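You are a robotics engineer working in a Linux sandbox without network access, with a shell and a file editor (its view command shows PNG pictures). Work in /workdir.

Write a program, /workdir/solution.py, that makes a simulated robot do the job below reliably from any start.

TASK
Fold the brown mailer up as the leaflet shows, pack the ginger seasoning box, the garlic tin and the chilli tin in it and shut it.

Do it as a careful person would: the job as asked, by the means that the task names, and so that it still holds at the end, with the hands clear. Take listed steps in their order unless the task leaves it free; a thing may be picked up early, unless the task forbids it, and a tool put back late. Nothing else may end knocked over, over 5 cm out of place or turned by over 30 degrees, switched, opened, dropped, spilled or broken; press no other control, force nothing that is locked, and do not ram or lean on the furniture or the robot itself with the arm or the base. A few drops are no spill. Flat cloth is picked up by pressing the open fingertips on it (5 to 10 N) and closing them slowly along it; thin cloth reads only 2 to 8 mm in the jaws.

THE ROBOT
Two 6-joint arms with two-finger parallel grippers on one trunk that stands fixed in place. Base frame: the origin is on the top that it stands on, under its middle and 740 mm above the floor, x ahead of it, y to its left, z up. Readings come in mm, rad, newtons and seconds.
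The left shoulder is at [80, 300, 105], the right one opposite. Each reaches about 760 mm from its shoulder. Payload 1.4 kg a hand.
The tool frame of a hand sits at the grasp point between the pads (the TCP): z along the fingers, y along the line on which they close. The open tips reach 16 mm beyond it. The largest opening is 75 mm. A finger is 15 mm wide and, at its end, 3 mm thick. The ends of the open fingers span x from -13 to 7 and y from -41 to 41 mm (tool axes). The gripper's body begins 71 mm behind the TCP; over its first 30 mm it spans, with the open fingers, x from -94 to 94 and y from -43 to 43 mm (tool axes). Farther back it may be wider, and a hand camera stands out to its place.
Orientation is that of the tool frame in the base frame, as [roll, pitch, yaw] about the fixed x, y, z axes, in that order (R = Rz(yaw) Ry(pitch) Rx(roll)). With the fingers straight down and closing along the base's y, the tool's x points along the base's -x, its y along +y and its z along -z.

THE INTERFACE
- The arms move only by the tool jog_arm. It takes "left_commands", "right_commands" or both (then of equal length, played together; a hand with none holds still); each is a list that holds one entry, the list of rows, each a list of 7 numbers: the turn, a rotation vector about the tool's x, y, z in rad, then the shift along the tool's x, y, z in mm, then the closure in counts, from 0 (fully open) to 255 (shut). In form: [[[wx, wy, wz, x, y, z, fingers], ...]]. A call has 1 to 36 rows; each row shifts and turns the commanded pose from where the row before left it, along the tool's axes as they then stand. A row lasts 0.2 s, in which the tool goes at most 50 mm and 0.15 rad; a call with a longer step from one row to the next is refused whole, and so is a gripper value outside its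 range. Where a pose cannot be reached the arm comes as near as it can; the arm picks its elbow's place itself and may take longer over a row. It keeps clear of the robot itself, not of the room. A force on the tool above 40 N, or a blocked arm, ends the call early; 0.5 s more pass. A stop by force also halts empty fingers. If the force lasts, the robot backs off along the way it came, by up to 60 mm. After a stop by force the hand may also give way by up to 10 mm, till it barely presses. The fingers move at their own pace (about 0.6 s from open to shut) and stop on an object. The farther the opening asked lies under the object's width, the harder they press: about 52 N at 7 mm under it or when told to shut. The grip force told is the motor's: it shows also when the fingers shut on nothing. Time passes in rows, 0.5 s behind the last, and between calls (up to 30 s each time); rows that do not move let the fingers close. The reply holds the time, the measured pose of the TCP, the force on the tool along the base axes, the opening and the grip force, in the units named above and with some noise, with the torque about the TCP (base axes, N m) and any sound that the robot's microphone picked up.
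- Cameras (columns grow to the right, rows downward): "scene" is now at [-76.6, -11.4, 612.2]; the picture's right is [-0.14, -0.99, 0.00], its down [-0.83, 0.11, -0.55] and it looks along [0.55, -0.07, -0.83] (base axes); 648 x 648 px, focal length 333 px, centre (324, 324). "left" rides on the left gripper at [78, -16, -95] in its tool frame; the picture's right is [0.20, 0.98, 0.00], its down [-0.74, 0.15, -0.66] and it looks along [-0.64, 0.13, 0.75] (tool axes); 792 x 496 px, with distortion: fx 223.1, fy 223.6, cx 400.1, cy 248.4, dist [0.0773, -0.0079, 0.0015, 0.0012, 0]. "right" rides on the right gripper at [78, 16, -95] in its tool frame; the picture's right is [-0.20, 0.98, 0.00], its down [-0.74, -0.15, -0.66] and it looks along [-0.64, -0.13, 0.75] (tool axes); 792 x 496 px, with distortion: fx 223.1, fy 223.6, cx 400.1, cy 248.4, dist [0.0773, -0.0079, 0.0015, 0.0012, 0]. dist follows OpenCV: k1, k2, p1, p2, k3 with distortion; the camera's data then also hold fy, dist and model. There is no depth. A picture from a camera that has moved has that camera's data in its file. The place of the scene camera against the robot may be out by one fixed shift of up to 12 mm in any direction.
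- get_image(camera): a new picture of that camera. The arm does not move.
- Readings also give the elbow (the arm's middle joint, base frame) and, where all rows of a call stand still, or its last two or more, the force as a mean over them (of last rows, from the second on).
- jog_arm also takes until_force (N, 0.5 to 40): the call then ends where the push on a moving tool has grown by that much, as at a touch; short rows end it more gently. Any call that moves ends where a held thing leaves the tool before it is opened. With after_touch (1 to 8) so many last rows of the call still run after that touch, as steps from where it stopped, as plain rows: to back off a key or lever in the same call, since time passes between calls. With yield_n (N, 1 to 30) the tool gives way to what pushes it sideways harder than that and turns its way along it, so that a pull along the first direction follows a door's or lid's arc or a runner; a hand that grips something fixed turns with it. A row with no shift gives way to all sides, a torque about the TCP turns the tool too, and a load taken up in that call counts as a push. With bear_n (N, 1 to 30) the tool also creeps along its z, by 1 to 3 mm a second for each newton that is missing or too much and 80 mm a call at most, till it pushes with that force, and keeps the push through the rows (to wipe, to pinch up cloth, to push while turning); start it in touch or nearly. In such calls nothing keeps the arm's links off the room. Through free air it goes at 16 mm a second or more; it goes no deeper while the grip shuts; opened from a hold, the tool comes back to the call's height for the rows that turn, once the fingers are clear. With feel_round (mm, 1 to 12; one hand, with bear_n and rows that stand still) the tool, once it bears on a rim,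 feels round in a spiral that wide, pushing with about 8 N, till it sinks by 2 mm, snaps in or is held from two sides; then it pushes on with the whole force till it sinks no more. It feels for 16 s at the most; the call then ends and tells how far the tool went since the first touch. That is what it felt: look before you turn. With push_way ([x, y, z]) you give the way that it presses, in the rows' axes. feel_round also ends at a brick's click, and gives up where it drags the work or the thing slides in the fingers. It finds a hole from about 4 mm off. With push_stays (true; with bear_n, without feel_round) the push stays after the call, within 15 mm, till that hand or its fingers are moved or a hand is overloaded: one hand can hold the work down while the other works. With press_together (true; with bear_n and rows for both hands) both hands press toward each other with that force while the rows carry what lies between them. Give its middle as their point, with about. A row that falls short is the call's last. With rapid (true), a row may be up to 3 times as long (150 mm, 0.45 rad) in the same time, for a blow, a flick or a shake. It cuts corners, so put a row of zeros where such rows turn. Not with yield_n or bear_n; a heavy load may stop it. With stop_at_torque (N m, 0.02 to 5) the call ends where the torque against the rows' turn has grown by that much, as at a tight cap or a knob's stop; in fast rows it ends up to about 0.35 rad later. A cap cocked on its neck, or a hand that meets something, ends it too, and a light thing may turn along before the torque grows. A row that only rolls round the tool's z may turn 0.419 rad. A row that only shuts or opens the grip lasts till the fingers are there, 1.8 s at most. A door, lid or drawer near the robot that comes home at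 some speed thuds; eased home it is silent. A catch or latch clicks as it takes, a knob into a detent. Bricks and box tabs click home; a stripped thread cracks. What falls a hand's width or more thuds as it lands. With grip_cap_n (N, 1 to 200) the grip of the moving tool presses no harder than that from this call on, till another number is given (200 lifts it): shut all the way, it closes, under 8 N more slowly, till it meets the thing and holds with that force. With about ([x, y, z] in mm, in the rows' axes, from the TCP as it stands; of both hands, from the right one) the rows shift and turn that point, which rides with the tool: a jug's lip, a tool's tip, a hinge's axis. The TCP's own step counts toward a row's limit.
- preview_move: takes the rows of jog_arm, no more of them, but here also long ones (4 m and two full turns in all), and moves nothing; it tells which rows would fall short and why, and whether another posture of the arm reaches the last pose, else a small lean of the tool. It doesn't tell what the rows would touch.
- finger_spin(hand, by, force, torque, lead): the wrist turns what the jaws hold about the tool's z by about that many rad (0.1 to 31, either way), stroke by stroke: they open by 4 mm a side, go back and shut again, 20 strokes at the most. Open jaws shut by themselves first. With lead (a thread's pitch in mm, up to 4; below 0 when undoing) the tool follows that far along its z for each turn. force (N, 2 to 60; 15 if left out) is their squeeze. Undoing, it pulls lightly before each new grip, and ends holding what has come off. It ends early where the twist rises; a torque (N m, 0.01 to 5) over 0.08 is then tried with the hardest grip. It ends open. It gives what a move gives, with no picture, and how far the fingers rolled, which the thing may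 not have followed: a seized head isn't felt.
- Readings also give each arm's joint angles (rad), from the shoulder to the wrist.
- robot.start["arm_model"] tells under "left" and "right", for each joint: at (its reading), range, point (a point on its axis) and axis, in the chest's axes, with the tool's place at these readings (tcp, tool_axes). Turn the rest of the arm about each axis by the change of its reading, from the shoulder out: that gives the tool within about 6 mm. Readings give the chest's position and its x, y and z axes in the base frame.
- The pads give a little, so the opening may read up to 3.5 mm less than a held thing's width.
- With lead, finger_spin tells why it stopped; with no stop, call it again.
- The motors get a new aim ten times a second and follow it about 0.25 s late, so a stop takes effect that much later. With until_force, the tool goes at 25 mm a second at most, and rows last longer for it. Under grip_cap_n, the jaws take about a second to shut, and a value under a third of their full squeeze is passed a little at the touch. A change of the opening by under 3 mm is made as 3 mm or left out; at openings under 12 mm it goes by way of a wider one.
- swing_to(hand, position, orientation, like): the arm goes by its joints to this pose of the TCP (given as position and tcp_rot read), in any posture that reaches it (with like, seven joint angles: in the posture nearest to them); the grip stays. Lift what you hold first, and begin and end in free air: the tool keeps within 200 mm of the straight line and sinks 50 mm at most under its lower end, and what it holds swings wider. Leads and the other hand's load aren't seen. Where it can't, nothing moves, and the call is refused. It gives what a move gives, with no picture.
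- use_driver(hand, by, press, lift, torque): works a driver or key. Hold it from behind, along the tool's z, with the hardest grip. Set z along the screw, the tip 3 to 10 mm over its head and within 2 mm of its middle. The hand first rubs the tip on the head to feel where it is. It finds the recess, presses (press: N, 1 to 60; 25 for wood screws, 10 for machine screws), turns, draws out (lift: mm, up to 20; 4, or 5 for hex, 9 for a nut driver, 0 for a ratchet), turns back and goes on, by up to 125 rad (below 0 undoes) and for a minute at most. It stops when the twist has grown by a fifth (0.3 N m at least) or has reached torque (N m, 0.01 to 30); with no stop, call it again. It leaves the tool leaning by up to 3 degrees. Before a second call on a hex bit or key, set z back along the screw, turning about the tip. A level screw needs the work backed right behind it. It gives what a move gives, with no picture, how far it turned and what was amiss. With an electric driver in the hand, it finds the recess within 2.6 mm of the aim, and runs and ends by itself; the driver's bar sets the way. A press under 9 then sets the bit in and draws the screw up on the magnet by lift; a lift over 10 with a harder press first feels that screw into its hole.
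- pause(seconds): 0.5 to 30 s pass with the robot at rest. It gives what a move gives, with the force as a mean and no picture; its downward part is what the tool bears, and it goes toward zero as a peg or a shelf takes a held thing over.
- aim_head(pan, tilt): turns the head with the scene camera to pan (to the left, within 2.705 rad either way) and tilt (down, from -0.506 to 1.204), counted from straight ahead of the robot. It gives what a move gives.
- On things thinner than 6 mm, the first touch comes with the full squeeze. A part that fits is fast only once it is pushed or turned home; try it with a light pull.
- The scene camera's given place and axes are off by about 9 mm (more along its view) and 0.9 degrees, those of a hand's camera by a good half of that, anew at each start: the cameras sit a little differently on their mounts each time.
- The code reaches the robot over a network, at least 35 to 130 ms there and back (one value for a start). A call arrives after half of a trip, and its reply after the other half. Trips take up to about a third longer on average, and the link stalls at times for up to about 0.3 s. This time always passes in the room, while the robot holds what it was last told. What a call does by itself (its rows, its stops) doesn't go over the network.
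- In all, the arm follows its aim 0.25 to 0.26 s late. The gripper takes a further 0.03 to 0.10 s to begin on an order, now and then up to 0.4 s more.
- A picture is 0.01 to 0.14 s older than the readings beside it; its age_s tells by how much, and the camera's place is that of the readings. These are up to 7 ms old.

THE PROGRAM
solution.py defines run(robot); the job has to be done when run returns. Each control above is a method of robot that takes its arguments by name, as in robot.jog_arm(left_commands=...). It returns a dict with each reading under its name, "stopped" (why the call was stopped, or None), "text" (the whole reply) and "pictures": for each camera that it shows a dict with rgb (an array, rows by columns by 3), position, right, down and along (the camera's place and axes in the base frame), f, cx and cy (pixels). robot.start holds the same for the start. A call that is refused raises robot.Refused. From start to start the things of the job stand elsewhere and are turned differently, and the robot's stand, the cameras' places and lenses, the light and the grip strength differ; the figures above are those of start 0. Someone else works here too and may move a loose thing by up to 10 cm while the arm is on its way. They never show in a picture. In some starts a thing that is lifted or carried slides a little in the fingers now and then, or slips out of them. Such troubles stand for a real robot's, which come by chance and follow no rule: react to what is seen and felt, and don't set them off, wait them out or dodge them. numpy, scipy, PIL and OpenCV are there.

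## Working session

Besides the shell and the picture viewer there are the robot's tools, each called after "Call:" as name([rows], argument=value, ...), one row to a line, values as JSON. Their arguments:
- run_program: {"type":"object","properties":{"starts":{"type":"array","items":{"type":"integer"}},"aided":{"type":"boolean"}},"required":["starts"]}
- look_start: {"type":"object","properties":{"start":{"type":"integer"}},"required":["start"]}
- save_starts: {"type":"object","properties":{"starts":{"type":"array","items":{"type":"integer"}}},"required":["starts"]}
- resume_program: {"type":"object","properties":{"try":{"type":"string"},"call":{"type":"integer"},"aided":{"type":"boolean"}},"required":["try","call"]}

Start 0 reads:
clock: 0.0
left_position: [399.3, 296.4, 116.6]
left_tcp_rot: [-3.133, 0.009, -3.131]
left_wrist_force: [-0.1, 0.0, 0.4]
left_wrist_torque: [-0.02, -0.04, 0.01]
left_finger_gap: 74.9
left_gripper_force: 0.0
left_joint angles: [0.003, 0.428, 0.0, 1.335, 1.37, 1.562, 0.014]
left_elbow: [189.1, 299.0, 345.0]
right_position: [399.9, -296.8, 130.7]
right_tcp_rot: [3.133, 0.008, 3.131]
right_wrist_force: [0.7, -0.5, 0.5]
right_wrist_torque: [-0.01, 0.0, 0.02]
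right_finger_gap: 74.9
right_gripper_force: 0.1
right_joint angles: [0.003, 0.435, 0.0, 1.271, 1.429, 1.562, 0.014]
right_elbow: [191.2, -300.0, 344.9]
chest position: [-0.1, 0.1, 105.0]
chest axes: [[1.0, 0.0, 0.0], [0.0, 1.0, 0.0], [0.0, 0.0, 1.0]]
head pan, tilt: [-0.136, 0.986]
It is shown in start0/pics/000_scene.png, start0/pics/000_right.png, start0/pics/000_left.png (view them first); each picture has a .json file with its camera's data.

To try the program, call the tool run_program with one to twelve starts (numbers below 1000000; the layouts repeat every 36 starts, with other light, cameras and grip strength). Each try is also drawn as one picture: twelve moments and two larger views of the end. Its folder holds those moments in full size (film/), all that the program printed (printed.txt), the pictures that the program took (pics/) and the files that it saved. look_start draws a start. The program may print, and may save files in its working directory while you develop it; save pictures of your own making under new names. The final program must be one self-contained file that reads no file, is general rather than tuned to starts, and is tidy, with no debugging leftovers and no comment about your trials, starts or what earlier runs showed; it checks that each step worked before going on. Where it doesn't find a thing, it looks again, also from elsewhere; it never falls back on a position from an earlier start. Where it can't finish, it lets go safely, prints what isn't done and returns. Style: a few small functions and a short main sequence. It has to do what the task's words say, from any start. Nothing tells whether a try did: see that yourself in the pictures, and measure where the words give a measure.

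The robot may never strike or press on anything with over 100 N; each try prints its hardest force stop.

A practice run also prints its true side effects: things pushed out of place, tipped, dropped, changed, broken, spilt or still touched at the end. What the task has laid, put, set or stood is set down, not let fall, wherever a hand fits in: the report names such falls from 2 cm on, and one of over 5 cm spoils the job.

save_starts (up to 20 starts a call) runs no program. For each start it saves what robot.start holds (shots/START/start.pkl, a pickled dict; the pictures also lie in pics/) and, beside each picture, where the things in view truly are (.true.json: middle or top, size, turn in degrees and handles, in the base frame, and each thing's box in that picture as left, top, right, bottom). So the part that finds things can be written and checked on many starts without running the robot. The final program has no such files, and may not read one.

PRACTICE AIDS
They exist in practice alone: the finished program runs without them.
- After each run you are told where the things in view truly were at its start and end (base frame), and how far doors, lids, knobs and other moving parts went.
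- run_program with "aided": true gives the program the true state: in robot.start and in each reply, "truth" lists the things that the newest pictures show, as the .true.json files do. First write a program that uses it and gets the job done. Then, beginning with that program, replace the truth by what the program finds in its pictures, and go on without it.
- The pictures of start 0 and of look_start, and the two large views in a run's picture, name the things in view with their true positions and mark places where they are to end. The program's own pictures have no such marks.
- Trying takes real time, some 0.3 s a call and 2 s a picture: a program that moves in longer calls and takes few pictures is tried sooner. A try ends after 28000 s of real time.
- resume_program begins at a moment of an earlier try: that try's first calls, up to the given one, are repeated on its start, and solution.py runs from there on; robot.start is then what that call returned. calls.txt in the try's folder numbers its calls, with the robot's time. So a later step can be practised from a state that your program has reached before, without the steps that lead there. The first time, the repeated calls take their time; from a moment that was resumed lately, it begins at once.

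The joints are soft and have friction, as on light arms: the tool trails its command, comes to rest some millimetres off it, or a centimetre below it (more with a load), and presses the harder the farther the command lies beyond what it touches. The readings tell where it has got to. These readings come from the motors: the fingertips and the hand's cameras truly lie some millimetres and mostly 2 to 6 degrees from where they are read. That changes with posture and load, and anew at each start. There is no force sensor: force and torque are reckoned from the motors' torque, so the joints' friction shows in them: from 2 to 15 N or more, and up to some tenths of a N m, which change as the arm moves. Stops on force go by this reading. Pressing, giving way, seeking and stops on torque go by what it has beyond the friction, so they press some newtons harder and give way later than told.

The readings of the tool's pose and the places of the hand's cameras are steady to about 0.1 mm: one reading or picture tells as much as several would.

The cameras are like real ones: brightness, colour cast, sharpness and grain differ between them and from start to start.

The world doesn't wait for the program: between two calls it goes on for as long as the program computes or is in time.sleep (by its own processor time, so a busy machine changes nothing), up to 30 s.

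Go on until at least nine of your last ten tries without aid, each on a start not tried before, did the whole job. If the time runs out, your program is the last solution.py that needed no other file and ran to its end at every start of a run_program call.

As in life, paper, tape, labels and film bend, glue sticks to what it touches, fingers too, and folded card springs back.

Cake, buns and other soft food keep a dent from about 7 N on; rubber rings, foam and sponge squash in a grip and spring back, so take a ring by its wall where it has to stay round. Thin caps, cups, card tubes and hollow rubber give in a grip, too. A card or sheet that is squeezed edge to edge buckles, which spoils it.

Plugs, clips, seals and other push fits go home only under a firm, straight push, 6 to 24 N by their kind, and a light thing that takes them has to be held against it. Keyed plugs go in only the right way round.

```bash
cd /workdir; ls -laR . | head -50; nproc; free -g; python3 -c "import sys; print(sys.version)"; pip list 2>/dev/null
```

```text
.:
total 16
drwxr-xr-x  4 agent agent 4096 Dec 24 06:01 .
drwxr-xr-x 22 root  root  4096 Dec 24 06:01 ..
drwxr-xr-x  2 agent agent 4096 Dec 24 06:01 pics
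drwxr-xr-x  3 agent agent 4096 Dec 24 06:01 start0

./pics:
total 8
drwxr-xr-x 2 agent agent 4096 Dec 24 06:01 .
drwxr-xr-x 4 agent agent 4096 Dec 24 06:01 ..

./start0:
total 12
drwxr-xr-x 3 agent agent 4096 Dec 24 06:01 .
drwxr-xr-x 4 agent agent 4096 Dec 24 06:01 ..
drwxr-xr-x 2 agent agent 4096 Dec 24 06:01 pics

./start0/pics:
total 1432
drwxr-xr-x 2 agent agent   4096 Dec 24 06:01 .
drwxr-xr-x 3 agent agent   4096 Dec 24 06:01 ..
-rw-r--r-- 1 agent agent    271 Jan  1  1970 000_left.json
-rw-r--r-- 1 agent agent 402329 Jan  1  1970 000_left.png
-rw-r--r-- 1 agent agent    275 Jan  1  1970 000_right.json
-rw-r--r-- 1 agent agent 425426 Jan  1  1970 000_right.png
-rw-r--r-- 1 agent agent    195 Jan  1  1970 000_scene.json
-rw-r--r-- 1 agent agent 614263 Jan  1  1970 000_scene.png
2
               total        used        free      shared  buff/cache   available
Mem:               3           0           3           0           0           3
Swap:              0           0           0
3.13.15 (main, Aug  5 2026, 12:25:43) [GCC 15.3.0]
```

View /workdir/start0/pics/000_scene.png

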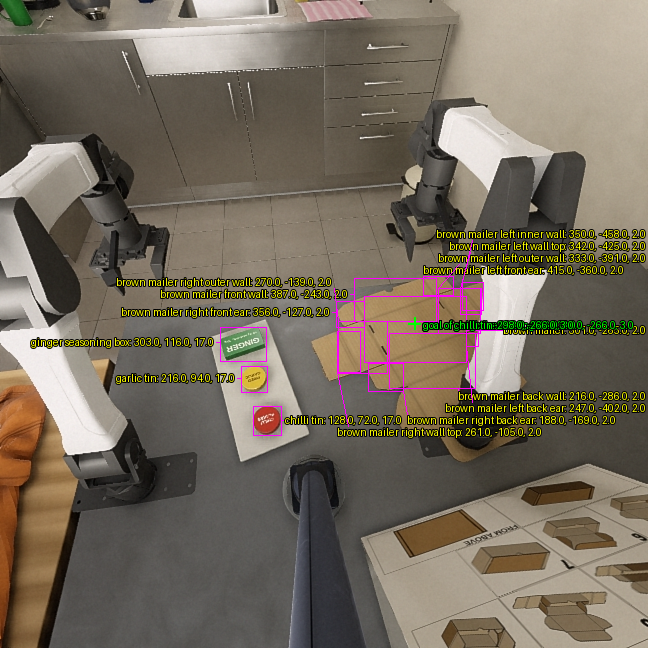

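View /workdir/start0/pics/000_right.png

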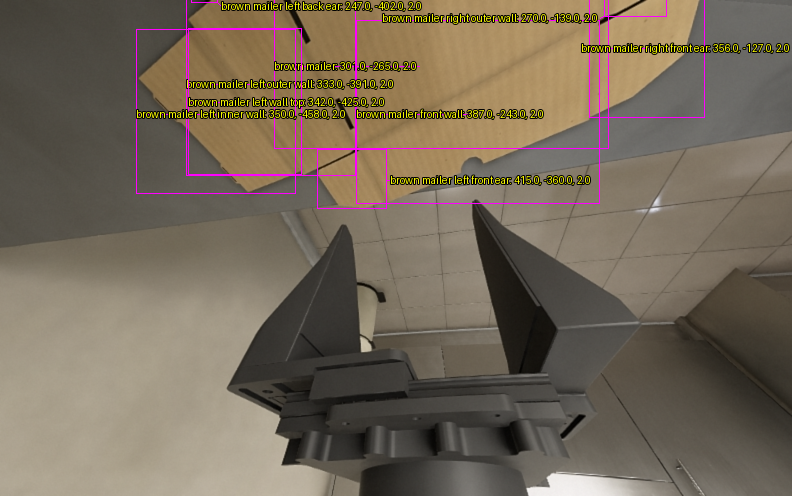

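View /workdir/start0/pics/000_left.png

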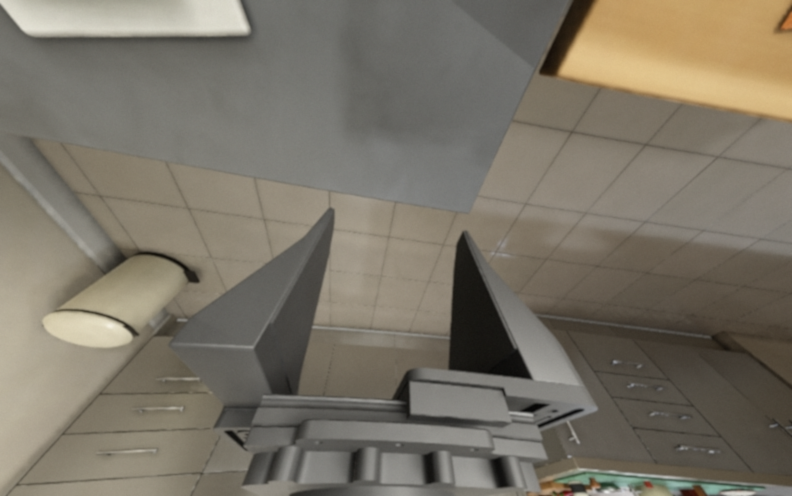

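Call:
save_starts(starts=[0,1,2,3,4,5,6,7,8,9,10,11,12,13,14,15,16,17,18,19])

```text
shots/0: start.pkl, pics/000_scene.true.json, pics/000_right.true.json, pics/000_left.true.json
shots/1: start.pkl, pics/000_scene.true.json, pics/000_right.true.json, pics/000_left.true.json
shots/2: start.pkl, pics/000_scene.true.json, pics/000_right.true.json, pics/000_left.true.json
shots/3: start.pkl, pics/000_scene.true.json, pics/000_right.true.json, pics/000_left.true.json
shots/4: start.pkl, pics/000_scene.true.json, pics/000_right.true.json, pics/000_left.true.json
shots/5: start.pkl, pics/000_scene.true.json, pics/000_right.true.json, pics/000_left.true.json
shots/6: start.pkl, pics/000_scene.true.json, pics/000_right.true.json, pics/000_left.true.json
shots/7: start.pkl, pics/000_scene.true.json, pics/000_right.true.json, pics/000_left.true.json
shots/8: start.pkl, pics/000_scene.true.json, pics/000_right.true.json, pics/000_left.true.json
shots/9: start.pkl, pics/000_scene.true.json, pics/000_right.true.json, pics/000_left.true.json
shots/10: start.pkl, pics/000_scene.true.json, pics/000_right.true.json, pics/000_left.true.json
shots/11: start.pkl, pics/000_scene.true.json, pics/000_right.true.json, pics/000_left.true.json
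shots/12: start.pkl, pics/000_scene.true.json, pics/000_right.true.json, pics/000_left.true.json
shots/13: start.pkl, pics/000_scene.true.json, pics/000_right.true.json, pics/000_left.true.json
shots/14: start.pkl, pics/000_scene.true.json, pics/000_right.true.json, pics/000_left.true.json
shots/15: start.pkl, pics/000_scene.true.json, pics/000_right.true.json, pics/000_left.true.json
shots/16: start.pkl, pics/000_scene.true.json, pics/000_right.true.json, pics/000_left.true.json
shots/17: start.pkl, pics/000_scene.true.json, pics/000_right.true.json, pics/000_left.true.json
shots/18: start.pkl, pics/000_scene.true.json, pics/000_right.true.json, pics/000_left.true.json
shots/19: start.pkl, pics/000_scene.true.json, pics/000_right.true.json, pics/000_left.true.json
```

```bash
cd /workdir; cat start0/pics/*.json; python3 -c "
import numpy, scipy, cv2, PIL
print(numpy.__version__, scipy.__version__, cv2.__version__, PIL.__version__)
import pkgutil
print([m.name for m in pkgutil.iter_modules() if 'site-packages' in str(m.module_finder)])
"; which gcc g++ cc
```

```text
{"position": [321.6, 280.7, 212.0], "right": [-0.2129, 0.977, -0.0098], "down": [0.731, 0.1659, 0.662], "along": [0.6484, 0.1339, -0.7494], "f": 223.1, "cx": 400.1, "cy": 248.4, "fy": 223.6, "dist": [0.0773, -0.0079, 0.0015, 0.0012, 0], "model": "radial", "age_s": 0.098}{"position": [321.7, -281.5, 224.7], "right": [0.2124, 0.9771, 0.0108], "down": [0.7313, -0.1662, 0.6615], "along": [0.6481, -0.1326, -0.7499], "f": 223.1, "cx": 400.1, "cy": 248.4, "fy": 223.6, "dist": [0.0773, -0.0079, 0.0015, 0.0012, 0], "model": "radial", "age_s": 0.102}{"position": [-76.6, -11.4, 612.2], "right": [-0.1355, -0.9908, 0.0], "down": [-0.8258, 0.113, -0.5525], "along": [0.5474, -0.0749, -0.8335], "f": 333.3, "cx": 324.0, "cy":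 324.0, "age_s": 0.083}2.3.5 1.16.1 4.12.0 12.3.0
['OpenGL', 'PIL', 'absl', 'etils', 'fsspec', 'glfw', 'importlib_resources', 'mujoco', 'numpy', 'scipy', 'typing_extensions', 'zipp']which: no gcc in (/usr/local/sbin:/usr/local/bin:/usr/sbin:/usr/bin:/sbin:/bin)
which: no g++ in (/usr/local/sbin:/usr/local/bin:/usr/sbin:/usr/bin:/sbin:/bin)
which: no cc in (/usr/local/sbin:/usr/local/bin:/usr/sbin:/usr/bin:/sbin:/bin)
```

```bash
cd /workdir; ls -R shots/0; cat shots/0/pics/000_scene.true.json; python3 -c "
import pickle
d=pickle.load(open('shots/0/start.pkl','rb'))
for k,v in d.items():
    if k=='pictures':
        for c,p in v.items(): print(c,{kk:(vv if kk!='rgb' else vv.shape) for kk,vv in p.items()})
    else: print(k,':',v)
"
```

```text
shots/0:
pics
start.pkl

shots/0/pics:
000_left.json
000_left.png
000_left.true.json
000_right.json
000_right.png
000_right.true.json
000_scene.json
000_scene.png
000_scene.true.json
{"time_s": 0.0, "things": [{"name": "brown mailer", "centre": [301.0, -265.0, 2.0], "size": [196.0, 113.0, 3.0], "yaw": 104.0, "tilt": 0, "foot_top_z": [0.0, 3.0], "box": [364, 296, 466, 362]}, {"name": "ginger seasoning box", "centre": [303.0, 116.0, 17.0], "size": [85.0, 48.0, 17.0], "yaw": 104.0, "tilt": 0, "foot_top_z": [8.0, 25.0], "box": [220, 327, 266, 361]}, {"name": "brown mailer inside", "top": [298.0, -266.0, 3.0], "size": [152.0, 86.0], "yaw": 104.0}, {"name": "garlic tin", "centre": [216.0, 94.0, 17.0], "size": [50.0, 50.0, 17.0], "yaw": 104.0, "tilt": 0, "foot_top_z": [8.0, 25.0], "box": [241, 366, 267, 392]}, {"name": "chilli tin", "centre": [128.0, 72.0, 17.0], "size": [50.0, 50.0, 17.0], "yaw": 104.0, "tilt": 0, "foot_top_z": [8.0, 25.0], "box": [253, 406, 281, 435]}, {"name": "brown mailer front wall", "centre": [387.0, -243.0, 2.0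], "moves": "turns", "axis": [0.24, -0.97, 0.0], "pivot": [356.0, -251.0, 2.0], "now": 0.0, "shut_open": [90.0, 0.0], "box": [354, 278, 436, 321]}, {"name": "brown mailer left front ear", "centre": [415.0, -360.0, 2.0], "handles": [[416.0, -380.0, 2.0]], "moves": "turns", "axis": [-0.97, -0.24, 0.0], "pivot": [411.0, -335.0, 2.0], "now": -0.0, "shut_open": [90.0, 0.0], "box": [423, 276, 453, 295]}, {"name": "brown mailer left outer wall", "centre": [333.0, -391.0, 2.0], "moves": "turns", "axis": [-0.97, -0.24, 0.0], "pivot": [325.0, -360.0, 2.0], "now": -0.0, "shut_open": [90.0, 0.0], "box": [438, 288, 480, 333]}, {"name": "brown mailer left wall top", "centre": [342.0, -425.0, 2.0], "moves": "turns", "axis": [-0.97, -0.24, 0.0], "pivot": [341.0, -421.0, 2.0], "now": 0.0, "shut_open": [90.0, 0.0], "box": [460, 288, 481, 314]}, {"name": "brown mailer left inner wall", "centre": [350.0, -458.0, 2.0], "handles": [[355.0, -481.0, 2.0]], "moves": "turns", "axis": [-0.97, -0.24, 0.0], "pivot": [342.0, -428.0, 2.0], "now": 0.0, "shut_open": [90.0, 0.0], "box": [462, 282, 483, 310]}, {"name": "brown mailer right front ear", "centre": [356.0, -127.0, 2.0], "handles": [[348.0, -109.0, 2.0]], "moves": "turns", "axis": [0.97, 0.24, 0.0], "pivot": [365.0, -151.0, 2.0], "now": -0.0, "shut_open": [90.0, 0.0], "box": [336, 301, 364, 327]}, {"name": "brown mailer back wall", "centre": [216.0, -286.0, 2.0], "moves": "turns", "axis": [-0.24, 0.97, 0.0], "pivot": [247.0, -278.0, 2.0], "now": -0.0, "shut_open": [90.0, 0.0], "box": [389, 333, 475, 388]}, {"name": "brown mailer left back ear", "centre": [247.0, -402.0, 2.0], "handles": [[255.0, -420.0, 2.0]], "moves": "turns", "axis": [-0.97, -0.24, 0.0], "pivot": [238.0, -378.0, 2.0], "now": 0.0, "shut_open": [90.0, 0.0], "box": [466, 329, 478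, 346]}, {"name": "brown mailer right outer wall", "centre": [270.0, -139.0, 2.0], "moves": "turns", "axis": [0.97, 0.24, 0.0], "pivot": [278.0, -169.0, 2.0], "now": -0.0, "shut_open": [90.0, 0.0], "box": [338, 321, 387, 373]}, {"name": "brown mailer right wall top", "centre": [261.0, -105.0, 2.0], "moves": "turns", "axis": [0.97, 0.24, 0.0], "pivot": [262.0, -108.0, 2.0], "now": 0.0, "shut_open": [90.0, 0.0], "box": [337, 331, 360, 372]}, {"name": "brown mailer right back ear", "centre": [188.0, -169.0, 2.0], "handles": [[187.0, -150.0, 2.0]], "moves": "turns", "axis": [0.97, 0.24, 0.0], "pivot": [192.0, -194.0, 2.0], "now": 0.0, "shut_open": [90.0, 0.0], "box": [368, 363, 403, 391]}]}stopped : None
text : clock: 0.0
left_position: [399.3, 296.4, 116.6]
left_tcp_rot: [-3.133, 0.009, -3.131]
left_wrist_force: [-0.1, 0.0, 0.4]
left_wrist_torque: [-0.02, -0.04, 0.01]
left_finger_gap: 74.9
left_gripper_force: 0.0
left_joint angles: [0.003, 0.428, 0.0, 1.335, 1.37, 1.562, 0.014]
left_elbow: [189.1, 299.0, 345.0]
right_position: [399.9, -296.8, 130.7]
right_tcp_rot: [3.133, 0.008, 3.131]
right_wrist_force: [0.7, -0.5, 0.5]
right_wrist_torque: [-0.01, 0.0, 0.02]
right_finger_gap: 74.9
right_gripper_force: 0.1
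right_joint angles: [0.003, 0.435, 0.0, 1.271, 1.429, 1.562, 0.014]
right_elbow: [191.2, -300.0, 344.9]
chest position: [-0.1, 0.1, 105.0]
chest axes: [[1.0, 0.0, 0.0], [0.0, 1.0, 0.0], [0.0, 0.0, 1.0]]
head pan, tilt: [-0.136, 0.986]
clock : 0.0
left_position : [399.3, 296.4, 116.6]
left_tcp_rot : [-3.133, 0.009, -3.131]
left_wrist_force : [-0.1, 0.0, 0.4]
left_wrist_torque : [-0.02, -0.04, 0.01]
left_finger_gap : 74.9
left_gripper_force : 0.0
left_joint angles : [0.003, 0.428, 0.0, 1.335, 1.37, 1.562, 0.014]
left_elbow : [189.1, 299.0, 345.0]
right_position : [399.9, -296.8, 130.7]
right_tcp_rot : [3.133, 0.008, 3.131]
right_wrist_force : [0.7, -0.5, 0.5]
right_wrist_torque : [-0.01, 0.0, 0.02]
right_finger_gap : 74.9
right_gripper_force : 0.1
right_joint angles : [0.003, 0.435, 0.0, 1.271, 1.429, 1.562, 0.014]
right_elbow : [191.2, -300.0, 344.9]
chest position : [-0.1, 0.1, 105.0]
chest axes : [[1.0, 0.0, 0.0], [0.0, 1.0, 0.0], [0.0, 0.0, 1.0]]
head pan, tilt : [-0.136, 0.986]
scene {'position': array([-76.6, -11.4, 612.2]), 'right': array([-0.1355, -0.9908,  0.    ]), 'down': array([-0.8258,  0.113 , -0.5525]), 'along': array([ 0.5474, -0.0749, -0.8335]), 'f': 333.3, 'cx': 324.0, 'cy': 324.0, 'age_s': 0.083, 'rgb': (648, 648, 3)}
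right {'position': array([ 321.7, -281.5,  224.7]), 'right': array([0.2124, 0.9771, 0.0108]), 'down': array([ 0.7313, -0.1662,  0.6615]), 'along': array([ 0.6481, -0.1326, -0.7499]), 'f': 223.1, 'cx': 400.1, 'cy': 248.4, 'fy': 223.6, 'dist': array([ 0.0773, -0.0079,  0.0015,  0.0012,  0.    ]), 'model': 'radial', 'age_s': 0.102, 'rgb': (496, 792, 3)}
left {'position': array([321.6, 280.7, 212. ]), 'right': array([-0.2129,  0.977 , -0.0098]), 'down': array([0.731 , 0.1659, 0.662 ]), 'along': array([ 0.6484,  0.1339, -0.7494]), 'f': 223.1, 'cx': 400.1, 'cy': 248.4, 'fy': 223.6, 'dist': array([ 0.0773, -0.0079,  0.0015,  0.0012,  0.    ]), 'model': 'radial', 'age_s': 0.098, 'rgb': (496, 792, 3)}
arm_model : {'left': {'at': [0.00419, 0.42691, 0.0, 1.33588, 1.36973, 1.56277, 0.01466], 'range': [[-2.58309, 3.01942], [-1.53589, 2.05949], [0.0, 0.0], [0.03491, 3.05433], [-1.53589, 1.53589], [0.03491, 3.10669], [-2.05949, 2.05949]], 'point': [[60.0, 300.0, -40.9], [80.0, 299.9, 0.0], [80.0, 299.9, 0.0], [189.3, 299.4, 240.4], [441.2, 298.4, 252.5], [481.4, 298.3, 178.9], [442.2, 298.1, 143.2]], 'axis': [[0.0, 0.0, -1.0], [0.0041, 1.0, 0.0], [0.0, 0.0, 0.0], [0.0041, 1.0, 0.0], [0.0041, 1.0, 0.0], [1.0, -0.0041, 0.0092], [-0.0091, 0.008, 0.9999]], 'slides': [False, False, False, False, False, False, False], 'tcp': [399.4, 296.6, 11.8], 'tool_axes': [[-0.9999, -0.0106, -0.009], [-0.0105, 0.9999, -0.0081], [0.0091, -0.008, -0.9999]]}, 'right': {'at': [0.00367, 0.43406, 0.0, 1.27008, 1.42873, 1.56172, 0.01344], 'range': [[-2.58309, 3.01942], [-1.53589, 2.05949], [0.0, 0.0], [0.03491, 3.05433], [-1.53589, 1.53589], [0.03491, 3.10669], [-2.05949, 2.05949]], 'point': [[60.0, -300.0, -40.9], [80.0, -299.9, 0.0], [80.0, -299.9, 0.0], [191.0, -299.5, 239.6], [441.8, -298.6, 266.5], [482.0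, -298.5, 192.8], [442.8, -298.3, 157.2]], 'axis': [[0.0, 0.0, 1.0], [-0.0036, 1.0, 0.0], [0.0, 0.0, 0.0], [-0.0036, 1.0, 0.0], [-0.0036, 1.0, 0.0], [-1.0, -0.0036, -0.0088], [0.0088, 0.009, -0.9999]], 'slides': [False, False, False, False, False, False, False], 'tcp': [399.9, -296.7, 25.8], 'tool_axes': [[-0.9999, 0.0099, -0.0087], [0.0098, 0.9999, 0.0091], [0.0088, 0.009, -0.9999]]}}
```

Call:
save_starts(starts=[20,21,22,23,24,25,26,27,28,29,30,31,32,33,34,35])

```text
shots/20: start.pkl, pics/000_scene.true.json, pics/000_right.true.json, pics/000_left.true.json
shots/21: start.pkl, pics/000_scene.true.json, pics/000_right.true.json, pics/000_left.true.json
shots/22: start.pkl, pics/000_scene.true.json, pics/000_right.true.json, pics/000_left.true.json
shots/23: start.pkl, pics/000_scene.true.json, pics/000_right.true.json, pics/000_left.true.json
shots/24: start.pkl, pics/000_scene.true.json, pics/000_right.true.json, pics/000_left.true.json
shots/25: start.pkl, pics/000_scene.true.json, pics/000_right.true.json, pics/000_left.true.json
shots/26: start.pkl, pics/000_scene.true.json, pics/000_right.true.json, pics/000_left.true.json
shots/27: start.pkl, pics/000_scene.true.json, pics/000_right.true.json, pics/000_left.true.json
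shots/28: start.pkl, pics/000_scene.true.json, pics/000_right.true.json, pics/000_left.true.json
shots/29: start.pkl, pics/000_scene.true.json, pics/000_right.true.json, pics/000_left.true.json
shots/30: start.pkl, pics/000_scene.true.json, pics/000_right.true.json, pics/000_left.true.json
shots/31: start.pkl, pics/000_scene.true.json, pics/000_right.true.json, pics/000_left.true.json
shots/32: start.pkl, pics/000_scene.true.json, pics/000_right.true.json, pics/000_left.true.json
shots/33: start.pkl, pics/000_scene.true.json, pics/000_right.true.json, pics/000_left.true.json
shots/34: start.pkl, pics/000_scene.true.json, pics/000_right.true.json, pics/000_left.true.json
shots/35: start.pkl, pics/000_scene.true.json, pics/000_right.true.json, pics/000_left.true.json
```

```bash
cd /workdir; mkdir -p tools out; cat > tools/m1.py <<'E'
import pickle, json, numpy as np
from PIL import Image, ImageDraw
for k in range(3):
    M=Image.new('RGB',(4*486,3*486))
    for i in range(12):
        s=k*12+i
        d=pickle.load(open(f'shots/{s}/start.pkl','rb'))
        im=Image.fromarray(d['pictures']['scene']['rgb']).resize((486,486),Image.LANCZOS)
        ImageDraw.Draw(im).text((5,5),str(s),fill=(255,0,0),font_size=24)
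        M.paste(im,((i%4)*486,(i//4)*486))
    M.save(f'out/m{k}.png')
for s in range(36):
    t=json.load(open(f'shots/{s}/pics/000_scene.true.json'))
    d=pickle.load(open(f'shots/{s}/start.pkl','rb'))
    print(s, d['head pan, tilt'], d['pictures']['scene']['position'],d['pictures']['scene']['f'])
    for th in t['things']:
        if 'size' in th: print('    ',th['name'],th.get('centre',th.get('top')),th['size'],th['yaw'],th.get('foot_top_z'))
E
python3 tools/m1.py
```

```text
0 [-0.136, 0.986] [-76.6 -11.4 612.2] 333.3
     brown mailer [301.0, -265.0, 2.0] [196.0, 113.0, 3.0] 104.0 [0.0, 3.0]
     ginger seasoning box [303.0, 116.0, 17.0] [85.0, 48.0, 17.0] 104.0 [8.0, 25.0]
     brown mailer inside [298.0, -266.0, 3.0] [152.0, 86.0] 104.0 None
     garlic tin [216.0, 94.0, 17.0] [50.0, 50.0, 17.0] 104.0 [8.0, 25.0]
     chilli tin [128.0, 72.0, 17.0] [50.0, 50.0, 17.0] 104.0 [8.0, 25.0]
1 [-0.03, 0.923] [-70.8  -2.7 617.6] 298.0
     brown mailer [233.0, -219.0, 2.0] [196.0, 113.0, 3.0] 104.0 [0.0, 3.0]
     ginger seasoning box [293.0, 94.0, 17.0] [85.0, 48.0, 17.0] 3.0 [8.0, 25.0]
     brown mailer inside [229.0, -220.0, 3.0] [152.0, 86.0] 104.0 None
     garlic tin [288.0, 184.0, 17.0] [50.0, 50.0, 17.0] 3.0 [8.0, 25.0]
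     chilli tin [283.0, 274.0, 17.0] [50.0, 50.0, 17.0] 3.0 [8.0, 25.0]
     white prep board [288.0, 184.0, 4.0] [130.0, 280.0, 8.0] 3.0 [0.0, 8.0]
2 [0.789, 0.838] [-92.7  67.7 625.5] 255.1
     brown mailer [262.0, 179.0, 2.0] [196.0, 113.0, 3.0] 67.0 [0.0, 3.0]
     ginger seasoning box [297.0, 602.0, 17.0] [85.0, 48.0, 17.0] 100.0 [8.0, 25.0]
     brown mailer inside [258.0, 181.0, 3.0] [152.0, 86.0] 67.0 None
     garlic tin [208.0, 587.0, 17.0] [50.0, 50.0, 17.0] 100.0 [8.0, 25.0]
     chilli tin [120.0, 571.0, 17.0] [50.0, 50.0, 17.0] 100.0 [8.0, 25.0]
3 [0.82, 0.99] [-102.7   61.3  611.9] 292.3
     brown mailer [241.0, 168.0, 2.0] [196.0, 113.0, 3.0] 107.0 [0.0, 3.0]
     ginger seasoning box [1.0, 601.0, 17.0] [85.0, 48.0, 17.0] -100.0 [8.0, 25.0]
     brown mailer inside [237.0, 167.0, 3.0] [152.0, 86.0] 107.0 None
     garlic tin [89.0, 585.0, 17.0] [50.0, 50.0, 17.0] -100.0 [8.0, 25.0]
     chilli tin [178.0, 569.0, 17.0] [50.0, 50.0, 17.0] -100.0 [8.0, 25.0]
4 [0.707, 0.993] [-96.3  54.3 611.5] 273.1
     brown mailer [224.0, 173.0, 2.0] [196.0, 113.0, 3.0] 106.0 [0.0, 3.0]
     ginger seasoning box [285.0, 628.0, 17.0] [85.0, 48.0, 17.0] 127.0 [8.0, 25.0]
     brown mailer inside [220.0, 172.0, 3.0] [152.0, 86.0] 106.0 None
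     garlic tin [213.0, 575.0, 17.0] [50.0, 50.0, 17.0] 127.0 [8.0, 25.0]
     chilli tin [140.0, 521.0, 17.0] [50.0, 50.0, 17.0] 127.0 [8.0, 25.0]
5 [0.688, 0.866] [-87.8  59.4 622.8] 276.2
     brown mailer [221.0, 176.0, 2.0] [196.0, 113.0, 3.0] 84.0 [0.0, 3.0]
     ginger seasoning box [227.0, 582.0, 17.0] [85.0, 48.0, 17.0] 109.0 [8.0, 25.0]
     brown mailer inside [217.0, 177.0, 3.0] [152.0, 86.0] 84.0 None
     garlic tin [142.0, 552.0, 17.0] [50.0, 50.0, 17.0] 109.0 [8.0, 25.0]
     chilli tin [58.0, 522.0, 17.0] [50.0, 50.0, 17.0] 109.0 [8.0, 25.0]
6 [-0.449, 1.059] [-89.7 -33.7 606.1] 273.0
     brown mailer [261.0, -268.0, 2.0] [196.0, 113.0, 3.0] 123.0 [0.0, 3.0]
     ginger seasoning box [379.0, 46.0, 17.0] [85.0, 48.0, 17.0] 93.0 [8.0, 25.0]
     brown mailer inside [257.0, -270.0, 3.0] [152.0, 86.0] 123.0 None
     garlic tin [289.0, 41.0, 17.0] [50.0, 50.0, 17.0] 93.0 [8.0, 25.0]
     chilli tin [199.0, 35.0, 17.0] [50.0, 50.0, 17.0] 93.0 [8.0, 25.0]
     white prep board [289.0, 41.0, 4.0] [130.0, 280.0, 8.0] 93.0 [0.0, 8.0]
7 [0.56, 0.859] [-80.4  49.8 623.4] 286.4
     brown mailer [241.0, 238.0, 2.0] [196.0, 113.0, 3.0] 100.0 [0.0, 3.0]
     ginger seasoning box [335.0, 596.0, 17.0] [85.0, 48.0, 17.0] 103.0 [8.0, 25.0]
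     brown mailer inside [237.0, 237.0, 3.0] [152.0, 86.0] 100.0 None
     garlic tin [248.0, 576.0, 17.0] [50.0, 50.0, 17.0] 103.0 [8.0, 25.0]
     chilli tin [160.0, 555.0, 17.0] [50.0, 50.0, 17.0] 103.0 [8.0, 25.0]
     white prep board [248.0, 576.0, 4.0] [130.0, 280.0, 8.0] 103.0 [0.0, 8.0]
8 [0.077, 0.976] [-75.2   6.6 612.9] 275.0
     brown mailer [246.0, -188.0, 2.0] [196.0, 113.0, 3.0] 83.0 [0.0, 3.0]
     ginger seasoning box [253.0, 326.0, 17.0] [85.0, 48.0, 17.0] -174.0 [8.0, 25.0]
     brown mailer inside [242.0, -187.0, 3.0] [152.0, 86.0] 83.0 None
     garlic tin [263.0, 237.0, 17.0] [50.0, 50.0, 17.0] -174.0 [8.0, 25.0]
     chilli tin [273.0, 147.0, 17.0] [50.0, 50.0, 17.0] -174.0 [8.0, 25.0]
     white prep board [263.0, 237.0, 4.0] [130.0, 280.0, 8.0] -174.0 [0.0, 8.0]
9 [0.787, 0.897] [-95.7  64.5 619.8] 283.0
     brown mailer [256.0, 171.0, 2.0] [196.0, 113.0, 3.0] 82.0 [0.0, 3.0]
     ginger seasoning box [244.0, 585.0, 17.0] [85.0, 48.0, 17.0] 114.0 [8.0, 25.0]
     brown mailer inside [252.0, 172.0, 3.0] [152.0, 86.0] 82.0 None
     garlic tin [162.0, 548.0, 17.0] [50.0, 50.0, 17.0] 114.0 [8.0, 25.0]
     chilli tin [80.0, 511.0, 17.0] [50.0, 50.0, 17.0] 114.0 [8.0, 25.0]
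10 [0.682, 0.922] [-90.7  56.3 617.8] 244.4
     brown mailer [214.0, 167.0, 2.0] [196.0, 113.0, 3.0] 116.0 [0.0, 3.0]
     ginger seasoning box [246.0, 532.0, 17.0] [85.0, 48.0, 17.0] 107.0 [8.0, 25.0]
     brown mailer inside [211.0, 165.0, 3.0] [152.0, 86.0] 116.0 None
     garlic tin [160.0, 507.0, 17.0] [50.0, 50.0, 17.0] 107.0 [8.0, 25.0]
     chilli tin [74.0, 481.0, 17.0] [50.0, 50.0, 17.0] 107.0 [8.0, 25.0]
     white prep board [160.0, 507.0, 4.0] [130.0, 280.0, 8.0] 107.0 [0.0, 8.0]
11 [0.761, 0.836] [-90.8  65.9 625.6] 276.6
     brown mailer [264.0, 194.0, 2.0] [196.0, 113.0, 3.0] 84.0 [0.0, 3.0]
     ginger seasoning box [327.0, 588.0, 17.0] [85.0, 48.0, 17.0] 97.0 [8.0, 25.0]
     brown mailer inside [260.0, 195.0, 3.0] [152.0, 86.0] 84.0 None
     garlic tin [237.0, 578.0, 17.0] [50.0, 50.0, 17.0] 97.0 [8.0, 25.0]
     chilli tin [148.0, 567.0, 17.0] [50.0, 50.0, 17.0] 97.0 [8.0, 25.0]
12 [0.576, 1.002] [-90.5  45.1 610.8] 295.5
     brown mailer [226.0, 138.0, 2.0] [196.0, 113.0, 3.0] 69.0 [0.0, 3.0]
     ginger seasoning box [303.0, 507.0, 17.0] [85.0, 48.0, 17.0] 89.0 [8.0, 25.0]
     brown mailer inside [222.0, 140.0, 3.0] [152.0, 86.0] 69.0 None
     garlic tin [213.0, 509.0, 17.0] [50.0, 50.0, 17.0] 89.0 [8.0, 25.0]
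     chilli tin [123.0, 510.0, 17.0] [50.0, 50.0, 17.0] 89.0 [8.0, 25.0]
     white prep board [213.0, 509.0, 4.0] [130.0, 280.0, 8.0] 89.0 [0.0, 8.0]
13 [0.613, 1.063] [-96.5  44.6 605.8] 302.3
     brown mailer [261.0, 204.0, 2.0] [196.0, 113.0, 3.0] 97.0 [0.0, 3.0]
     ginger seasoning box [308.0, 583.0, 17.0] [85.0, 48.0, 17.0] 112.0 [8.0, 25.0]
     brown mailer inside [257.0, 203.0, 3.0] [152.0, 86.0] 97.0 None
     garlic tin [225.0, 549.0, 17.0] [50.0, 50.0, 17.0] 112.0 [8.0, 25.0]
     chilli tin [142.0, 516.0, 17.0] [50.0, 50.0, 17.0] 112.0 [8.0, 25.0]
14 [-0.127, 1.201] [-95.7  -8.3 596.1] 266.6
     brown mailer [259.0, -182.0, 2.0] [196.0, 113.0, 3.0] 58.0 [0.0, 3.0]
     ginger seasoning box [112.0, 122.0, 17.0] [85.0, 48.0, 17.0] -87.0 [8.0, 25.0]
     brown mailer inside [256.0, -180.0, 3.0] [152.0, 86.0] 58.0 None
     garlic tin [202.0, 127.0, 17.0] [50.0, 50.0, 17.0] -87.0 [8.0, 25.0]
     chilli tin [292.0, 132.0, 17.0] [50.0, 50.0, 17.0] -87.0 [8.0, 25.0]
     white prep board [202.0, 127.0, 4.0] [130.0, 280.0, 8.0] -87.0 [0.0, 8.0]
15 [0.744, 0.867] [-91.3  63.  622.6] 268.1
     brown mailer [243.0, 228.0, 2.0] [196.0, 113.0, 3.0] 116.0 [0.0, 3.0]
     ginger seasoning box [338.0, 640.0, 17.0] [85.0, 48.0, 17.0] 104.0 [8.0, 25.0]
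     brown mailer inside [239.0, 226.0, 3.0] [152.0, 86.0] 116.0 None
     garlic tin [251.0, 617.0, 17.0] [50.0, 50.0, 17.0] 104.0 [8.0, 25.0]
     chilli tin [163.0, 595.0, 17.0] [50.0, 50.0, 17.0] 104.0 [8.0, 25.0]
16 [-0.166, 1.178] [-93.9 -11.1 597.6] 272.6
     brown mailer [214.0, -196.0, 2.0] [196.0, 113.0, 3.0] 117.0 [0.0, 3.0]
     ginger seasoning box [216.0, 158.0, 17.0] [85.0, 48.0, 17.0] 92.0 [8.0, 25.0]
     brown mailer inside [210.0, -198.0, 3.0] [152.0, 86.0] 117.0 None
     garlic tin [126.0, 155.0, 17.0] [50.0, 50.0, 17.0] 92.0 [8.0, 25.0]
     chilli tin [36.0, 152.0, 17.0] [50.0, 50.0, 17.0] 92.0 [8.0, 25.0]
     white prep board [126.0, 155.0, 4.0] [130.0, 280.0, 8.0] 92.0 [0.0, 8.0]
17 [-0.269, 1.079] [-86.5 -20.2 604.7] 304.1
     brown mailer [231.0, -241.0, 2.0] [196.0, 113.0, 3.0] 123.0 [0.0, 3.0]
     ginger seasoning box [318.0, 42.0, 17.0] [85.0, 48.0, 17.0] 84.0 [8.0, 25.0]
     brown mailer inside [227.0, -243.0, 3.0] [152.0, 86.0] 123.0 None
     garlic tin [229.0, 52.0, 17.0] [50.0, 50.0, 17.0] 84.0 [8.0, 25.0]
     chilli tin [139.0, 62.0, 17.0] [50.0, 50.0, 17.0] 84.0 [8.0, 25.0]
     white prep board [229.0, 52.0, 4.0] [130.0, 280.0, 8.0] 84.0 [0.0, 8.0]
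18 [-0.009, 0.925] [-70.9  -0.9 617.4] 242.8
     brown mailer [277.0, -175.0, 2.0] [196.0, 113.0, 3.0] 112.0 [0.0, 3.0]
     ginger seasoning box [278.0, 132.0, 17.0] [85.0, 48.0, 17.0] 84.0 [8.0, 25.0]
     brown mailer inside [274.0, -177.0, 3.0] [152.0, 86.0] 112.0 None
     garlic tin [188.0, 142.0, 17.0] [50.0, 50.0, 17.0] 84.0 [8.0, 25.0]
     chilli tin [99.0, 152.0, 17.0] [50.0, 50.0, 17.0] 84.0 [8.0, 25.0]
     white prep board [188.0, 142.0, 4.0] [130.0, 280.0, 8.0] 84.0 [0.0, 8.0]
19 [0.63, 1.101] [-100.1   43.8  602.9] 251.0
     brown mailer [203.0, 148.0, 2.0] [196.0, 113.0, 3.0] 99.0 [0.0, 3.0]
     ginger seasoning box [249.0, 517.0, 17.0] [85.0, 48.0, 17.0] 73.0 [8.0, 25.0]
     brown mailer inside [199.0, 147.0, 3.0] [152.0, 86.0] 99.0 None
     garlic tin [163.0, 543.0, 17.0] [50.0, 50.0, 17.0] 73.0 [8.0, 25.0]
     chilli tin [77.0, 570.0, 17.0] [50.0, 50.0, 17.0] 73.0 [8.0, 25.0]
20 [0.531, 0.925] [-83.2  45.1 617.4] 255.4
     brown mailer [246.0, 115.0, 2.0] [196.0, 113.0, 3.0] 105.0 [0.0, 3.0]
     ginger seasoning box [297.0, 403.0, 17.0] [85.0, 48.0, 17.0] 33.0 [8.0, 25.0]
     brown mailer inside [243.0, 114.0, 3.0] [152.0, 86.0] 105.0 None
     garlic tin [248.0, 478.0, 17.0] [50.0, 50.0, 17.0] 33.0 [8.0, 25.0]
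     chilli tin [199.0, 553.0, 17.0] [50.0, 50.0, 17.0] 33.0 [8.0, 25.0]
     white prep board [248.0, 478.0, 4.0] [130.0, 280.0, 8.0] 33.0 [0.0, 8.0]
21 [0.417, 1.183] [-99.2  27.  597.2] 298.4
     brown mailer [212.0, 38.0, 2.0] [196.0, 113.0, 3.0] 127.0 [0.0, 3.0]
     ginger seasoning box [291.0, 302.0, 17.0] [85.0, 48.0, 17.0] 28.0 [8.0, 25.0]
     brown mailer inside [209.0, 35.0, 3.0] [152.0, 86.0] 127.0 None
     garlic tin [249.0, 382.0, 17.0] [50.0, 50.0, 17.0] 28.0 [8.0, 25.0]
     chilli tin [207.0, 462.0, 17.0] [50.0, 50.0, 17.0] 28.0 [8.0, 25.0]
     white prep board [249.0, 382.0, 4.0] [130.0, 280.0, 8.0] 28.0 [0.0, 8.0]
22 [0.688, 0.995] [-95.6  53.  611.3] 329.8
     brown mailer [218.0, 178.0, 2.0] [196.0, 113.0, 3.0] 65.0 [0.0, 3.0]
     ginger seasoning box [255.0, 582.0, 17.0] [85.0, 48.0, 17.0] 115.0 [8.0, 25.0]
     brown mailer inside [214.0, 180.0, 3.0] [152.0, 86.0] 65.0 None
     garlic tin [174.0, 544.0, 17.0] [50.0, 50.0, 17.0] 115.0 [8.0, 25.0]
     chilli tin [93.0, 505.0, 17.0] [50.0, 50.0, 17.0] 115.0 [8.0, 25.0]
     white prep board [174.0, 544.0, 4.0] [130.0, 280.0, 8.0] 115.0 [0.0, 8.0]
23 [0.75, 1.023] [-100.6   55.4  609.1] 264.1
     brown mailer [229.0, 201.0, 2.0] [196.0, 113.0, 3.0] 77.0 [0.0, 3.0]
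     ginger seasoning box [222.0, 558.0, 17.0] [85.0, 48.0, 17.0] 84.0 [8.0, 25.0]
     brown mailer inside [225.0, 202.0, 3.0] [152.0, 86.0] 77.0 None
     garlic tin [133.0, 567.0, 17.0] [50.0, 50.0, 17.0] 84.0 [8.0, 25.0]
     chilli tin [43.0, 577.0, 17.0] [50.0, 50.0, 17.0] 84.0 [8.0, 25.0]
24 [-0.052, 1.059] [-82.1  -4.2 606.2] 249.9
     brown mailer [273.0, -168.0, 2.0] [196.0, 113.0, 3.0] 65.0 [0.0, 3.0]
     ginger seasoning box [240.0, 275.0, 17.0] [85.0, 48.0, 17.0] 172.0 [8.0, 25.0]
     brown mailer inside [269.0, -167.0, 3.0] [152.0, 86.0] 65.0 None
     garlic tin [227.0, 186.0, 17.0] [50.0, 50.0, 17.0] 172.0 [8.0, 25.0]
     chilli tin [214.0, 97.0, 17.0] [50.0, 50.0, 17.0] 172.0 [8.0, 25.0]
     white prep board [227.0, 186.0, 4.0] [130.0, 280.0, 8.0] 172.0 [0.0, 8.0]
25 [0.613, 1.065] [-96.5  44.5 605.7] 294.3
     brown mailer [229.0, 184.0, 2.0] [196.0, 113.0, 3.0] 120.0 [0.0, 3.0]
     ginger seasoning box [285.0, 518.0, 17.0] [85.0, 48.0, 17.0] 98.0 [8.0, 25.0]
     brown mailer inside [225.0, 182.0, 3.0] [152.0, 86.0] 120.0 None
     garlic tin [195.0, 506.0, 17.0] [50.0, 50.0, 17.0] 98.0 [8.0, 25.0]
     chilli tin [106.0, 494.0, 17.0] [50.0, 50.0, 17.0] 98.0 [8.0, 25.0]
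     white prep board [195.0, 506.0, 4.0] [130.0, 280.0, 8.0] 98.0 [0.0, 8.0]
26 [0.768, 1.047] [-103.1   55.   607.1] 251.4
     brown mailer [220.0, 141.0, 2.0] [196.0, 113.0, 3.0] 81.0 [0.0, 3.0]
     ginger seasoning box [246.0, 512.0, 17.0] [85.0, 48.0, 17.0] 36.0 [8.0, 25.0]
     brown mailer inside [216.0, 142.0, 3.0] [152.0, 86.0] 81.0 None
     garlic tin [193.0, 584.0, 17.0] [50.0, 50.0, 17.0] 36.0 [8.0, 25.0]
     chilli tin [139.0, 657.0, 17.0] [50.0, 50.0, 17.0] 36.0 [8.0, 25.0]
27 [-0.154, 0.916] [-71.3 -13.7 618.2] 265.5
     brown mailer [271.0, -280.0, 2.0] [196.0, 113.0, 3.0] 118.0 [0.0, 3.0]
     ginger seasoning box [323.0, 103.0, 17.0] [85.0, 48.0, 17.0] 75.0 [8.0, 25.0]
     brown mailer inside [267.0, -282.0, 3.0] [152.0, 86.0] 118.0 None
     garlic tin [236.0, 126.0, 17.0] [50.0, 50.0, 17.0] 75.0 [8.0, 25.0]
     chilli tin [149.0, 149.0, 17.0] [50.0, 50.0, 17.0] 75.0 [8.0, 25.0]
     white prep board [236.0, 126.0, 4.0] [130.0, 280.0, 8.0] 75.0 [0.0, 8.0]
28 [0.747, 1.025] [-100.5   55.1  608.9] 265.2
     brown mailer [262.0, 212.0, 2.0] [196.0, 113.0, 3.0] 105.0 [0.0, 3.0]
     ginger seasoning box [266.0, 539.0, 17.0] [85.0, 48.0, 17.0] 98.0 [8.0, 25.0]
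     brown mailer inside [258.0, 211.0, 3.0] [152.0, 86.0] 105.0 None
     garlic tin [177.0, 527.0, 17.0] [50.0, 50.0, 17.0] 98.0 [8.0, 25.0]
     chilli tin [88.0, 514.0, 17.0] [50.0, 50.0, 17.0] 98.0 [8.0, 25.0]
29 [-0.251, 1.173] [-94.6 -16.8 597.9] 252.6
     brown mailer [323.0, -212.0, 2.0] [196.0, 113.0, 3.0] 83.0 [0.0, 3.0]
     ginger seasoning box [371.0, 101.0, 17.0] [85.0, 48.0, 17.0] 100.0 [8.0, 25.0]
     brown mailer inside [319.0, -211.0, 3.0] [152.0, 86.0] 83.0 None
     garlic tin [282.0, 85.0, 17.0] [50.0, 50.0, 17.0] 100.0 [8.0, 25.0]
     chilli tin [194.0, 69.0, 17.0] [50.0, 50.0, 17.0] 100.0 [8.0, 25.0]
     white prep board [282.0, 85.0, 4.0] [130.0, 280.0, 8.0] 100.0 [0.0, 8.0]
30 [0.136, 1.201] [-95.7   8.8 596. ] 319.3
     brown mailer [214.0, -154.0, 2.0] [196.0, 113.0, 3.0] 103.0 [0.0, 3.0]
     ginger seasoning box [304.0, 374.0, 17.0] [85.0, 48.0, 17.0] 174.0 [8.0, 25.0]
     brown mailer inside [210.0, -155.0, 3.0] [152.0, 86.0] 103.0 None
     garlic tin [294.0, 284.0, 17.0] [50.0, 50.0, 17.0] 174.0 [8.0, 25.0]
     chilli tin [285.0, 195.0, 17.0] [50.0, 50.0, 17.0] 174.0 [8.0, 25.0]
     white prep board [294.0, 284.0, 4.0] [130.0, 280.0, 8.0] 174.0 [0.0, 8.0]
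31 [0.873, 0.937] [-103.3   67.5  616.3] 336.2
     brown mailer [238.0, 214.0, 2.0] [196.0, 113.0, 3.0] 86.0 [0.0, 3.0]
     ginger seasoning box [166.0, 572.0, 17.0] [85.0, 48.0, 17.0] 116.0 [8.0, 25.0]
     brown mailer inside [234.0, 215.0, 3.0] [152.0, 86.0] 86.0 None
     garlic tin [85.0, 533.0, 17.0] [50.0, 50.0, 17.0] 116.0 [8.0, 25.0]
     chilli tin [4.0, 493.0, 17.0] [50.0, 50.0, 17.0] 116.0 [8.0, 25.0]
32 [-0.012, 1.096] [-85.4  -1.  603.3] 258.4
     brown mailer [206.0, -220.0, 2.0] [196.0, 113.0, 3.0] 91.0 [0.0, 3.0]
     ginger seasoning box [222.0, 102.0, 17.0] [85.0, 48.0, 17.0] -21.0 [8.0, 25.0]
     brown mailer inside [202.0, -220.0, 3.0] [152.0, 86.0] 91.0 None
     garlic tin [254.0, 186.0, 17.0] [50.0, 50.0, 17.0] -21.0 [8.0, 25.0]
     chilli tin [286.0, 270.0, 17.0] [50.0, 50.0, 17.0] -21.0 [8.0, 25.0]
     white prep board [254.0, 186.0, 4.0] [130.0, 280.0, 8.0] -21.0 [0.0, 8.0]
33 [0.602, 0.869] [-83.2  52.8 622.5] 244.5
     brown mailer [225.0, 160.0, 2.0] [196.0, 113.0, 3.0] 56.0 [0.0, 3.0]
     ginger seasoning box [228.0, 547.0, 17.0] [85.0, 48.0, 17.0] 103.0 [8.0, 25.0]
     brown mailer inside [222.0, 162.0, 3.0] [152.0, 86.0] 56.0 None
     garlic tin [140.0, 526.0, 17.0] [50.0, 50.0, 17.0] 103.0 [8.0, 25.0]
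     chilli tin [52.0, 506.0, 17.0] [50.0, 50.0, 17.0] 103.0 [8.0, 25.0]
     white prep board [140.0, 526.0, 4.0] [130.0, 280.0, 8.0] 103.0 [0.0, 8.0]
34 [0.689, 0.874] [-88.5  59.  622. ] 269.7
     brown mailer [225.0, 177.0, 2.0] [196.0, 113.0, 3.0] 88.0 [0.0, 3.0]
     ginger seasoning box [220.0, 508.0, 17.0] [85.0, 48.0, 17.0] 23.0 [8.0, 25.0]
     brown mailer inside [221.0, 177.0, 3.0] [152.0, 86.0] 88.0 None
     garlic tin [185.0, 591.0, 17.0] [50.0, 50.0, 17.0] 23.0 [8.0, 25.0]
     chilli tin [151.0, 674.0, 17.0] [50.0, 50.0, 17.0] 23.0 [8.0, 25.0]
35 [0.744, 1.1] [-105.2   50.3  603.1] 241.9
     brown mailer [224.0, 165.0, 2.0] [196.0, 113.0, 3.0] 71.0 [0.0, 3.0]
     ginger seasoning box [278.0, 504.0, 17.0] [85.0, 48.0, 17.0] 82.0 [8.0, 25.0]
     brown mailer inside [220.0, 167.0, 3.0] [152.0, 86.0] 71.0 None
     garlic tin [189.0, 517.0, 17.0] [50.0, 50.0, 17.0] 82.0 [8.0, 25.0]
     chilli tin [100.0, 530.0, 17.0] [50.0, 50.0, 17.0] 82.0 [8.0, 25.0]
     white prep board [189.0, 517.0, 4.0] [130.0, 280.0, 8.0] 82.0 [0.0, 8.0]
```

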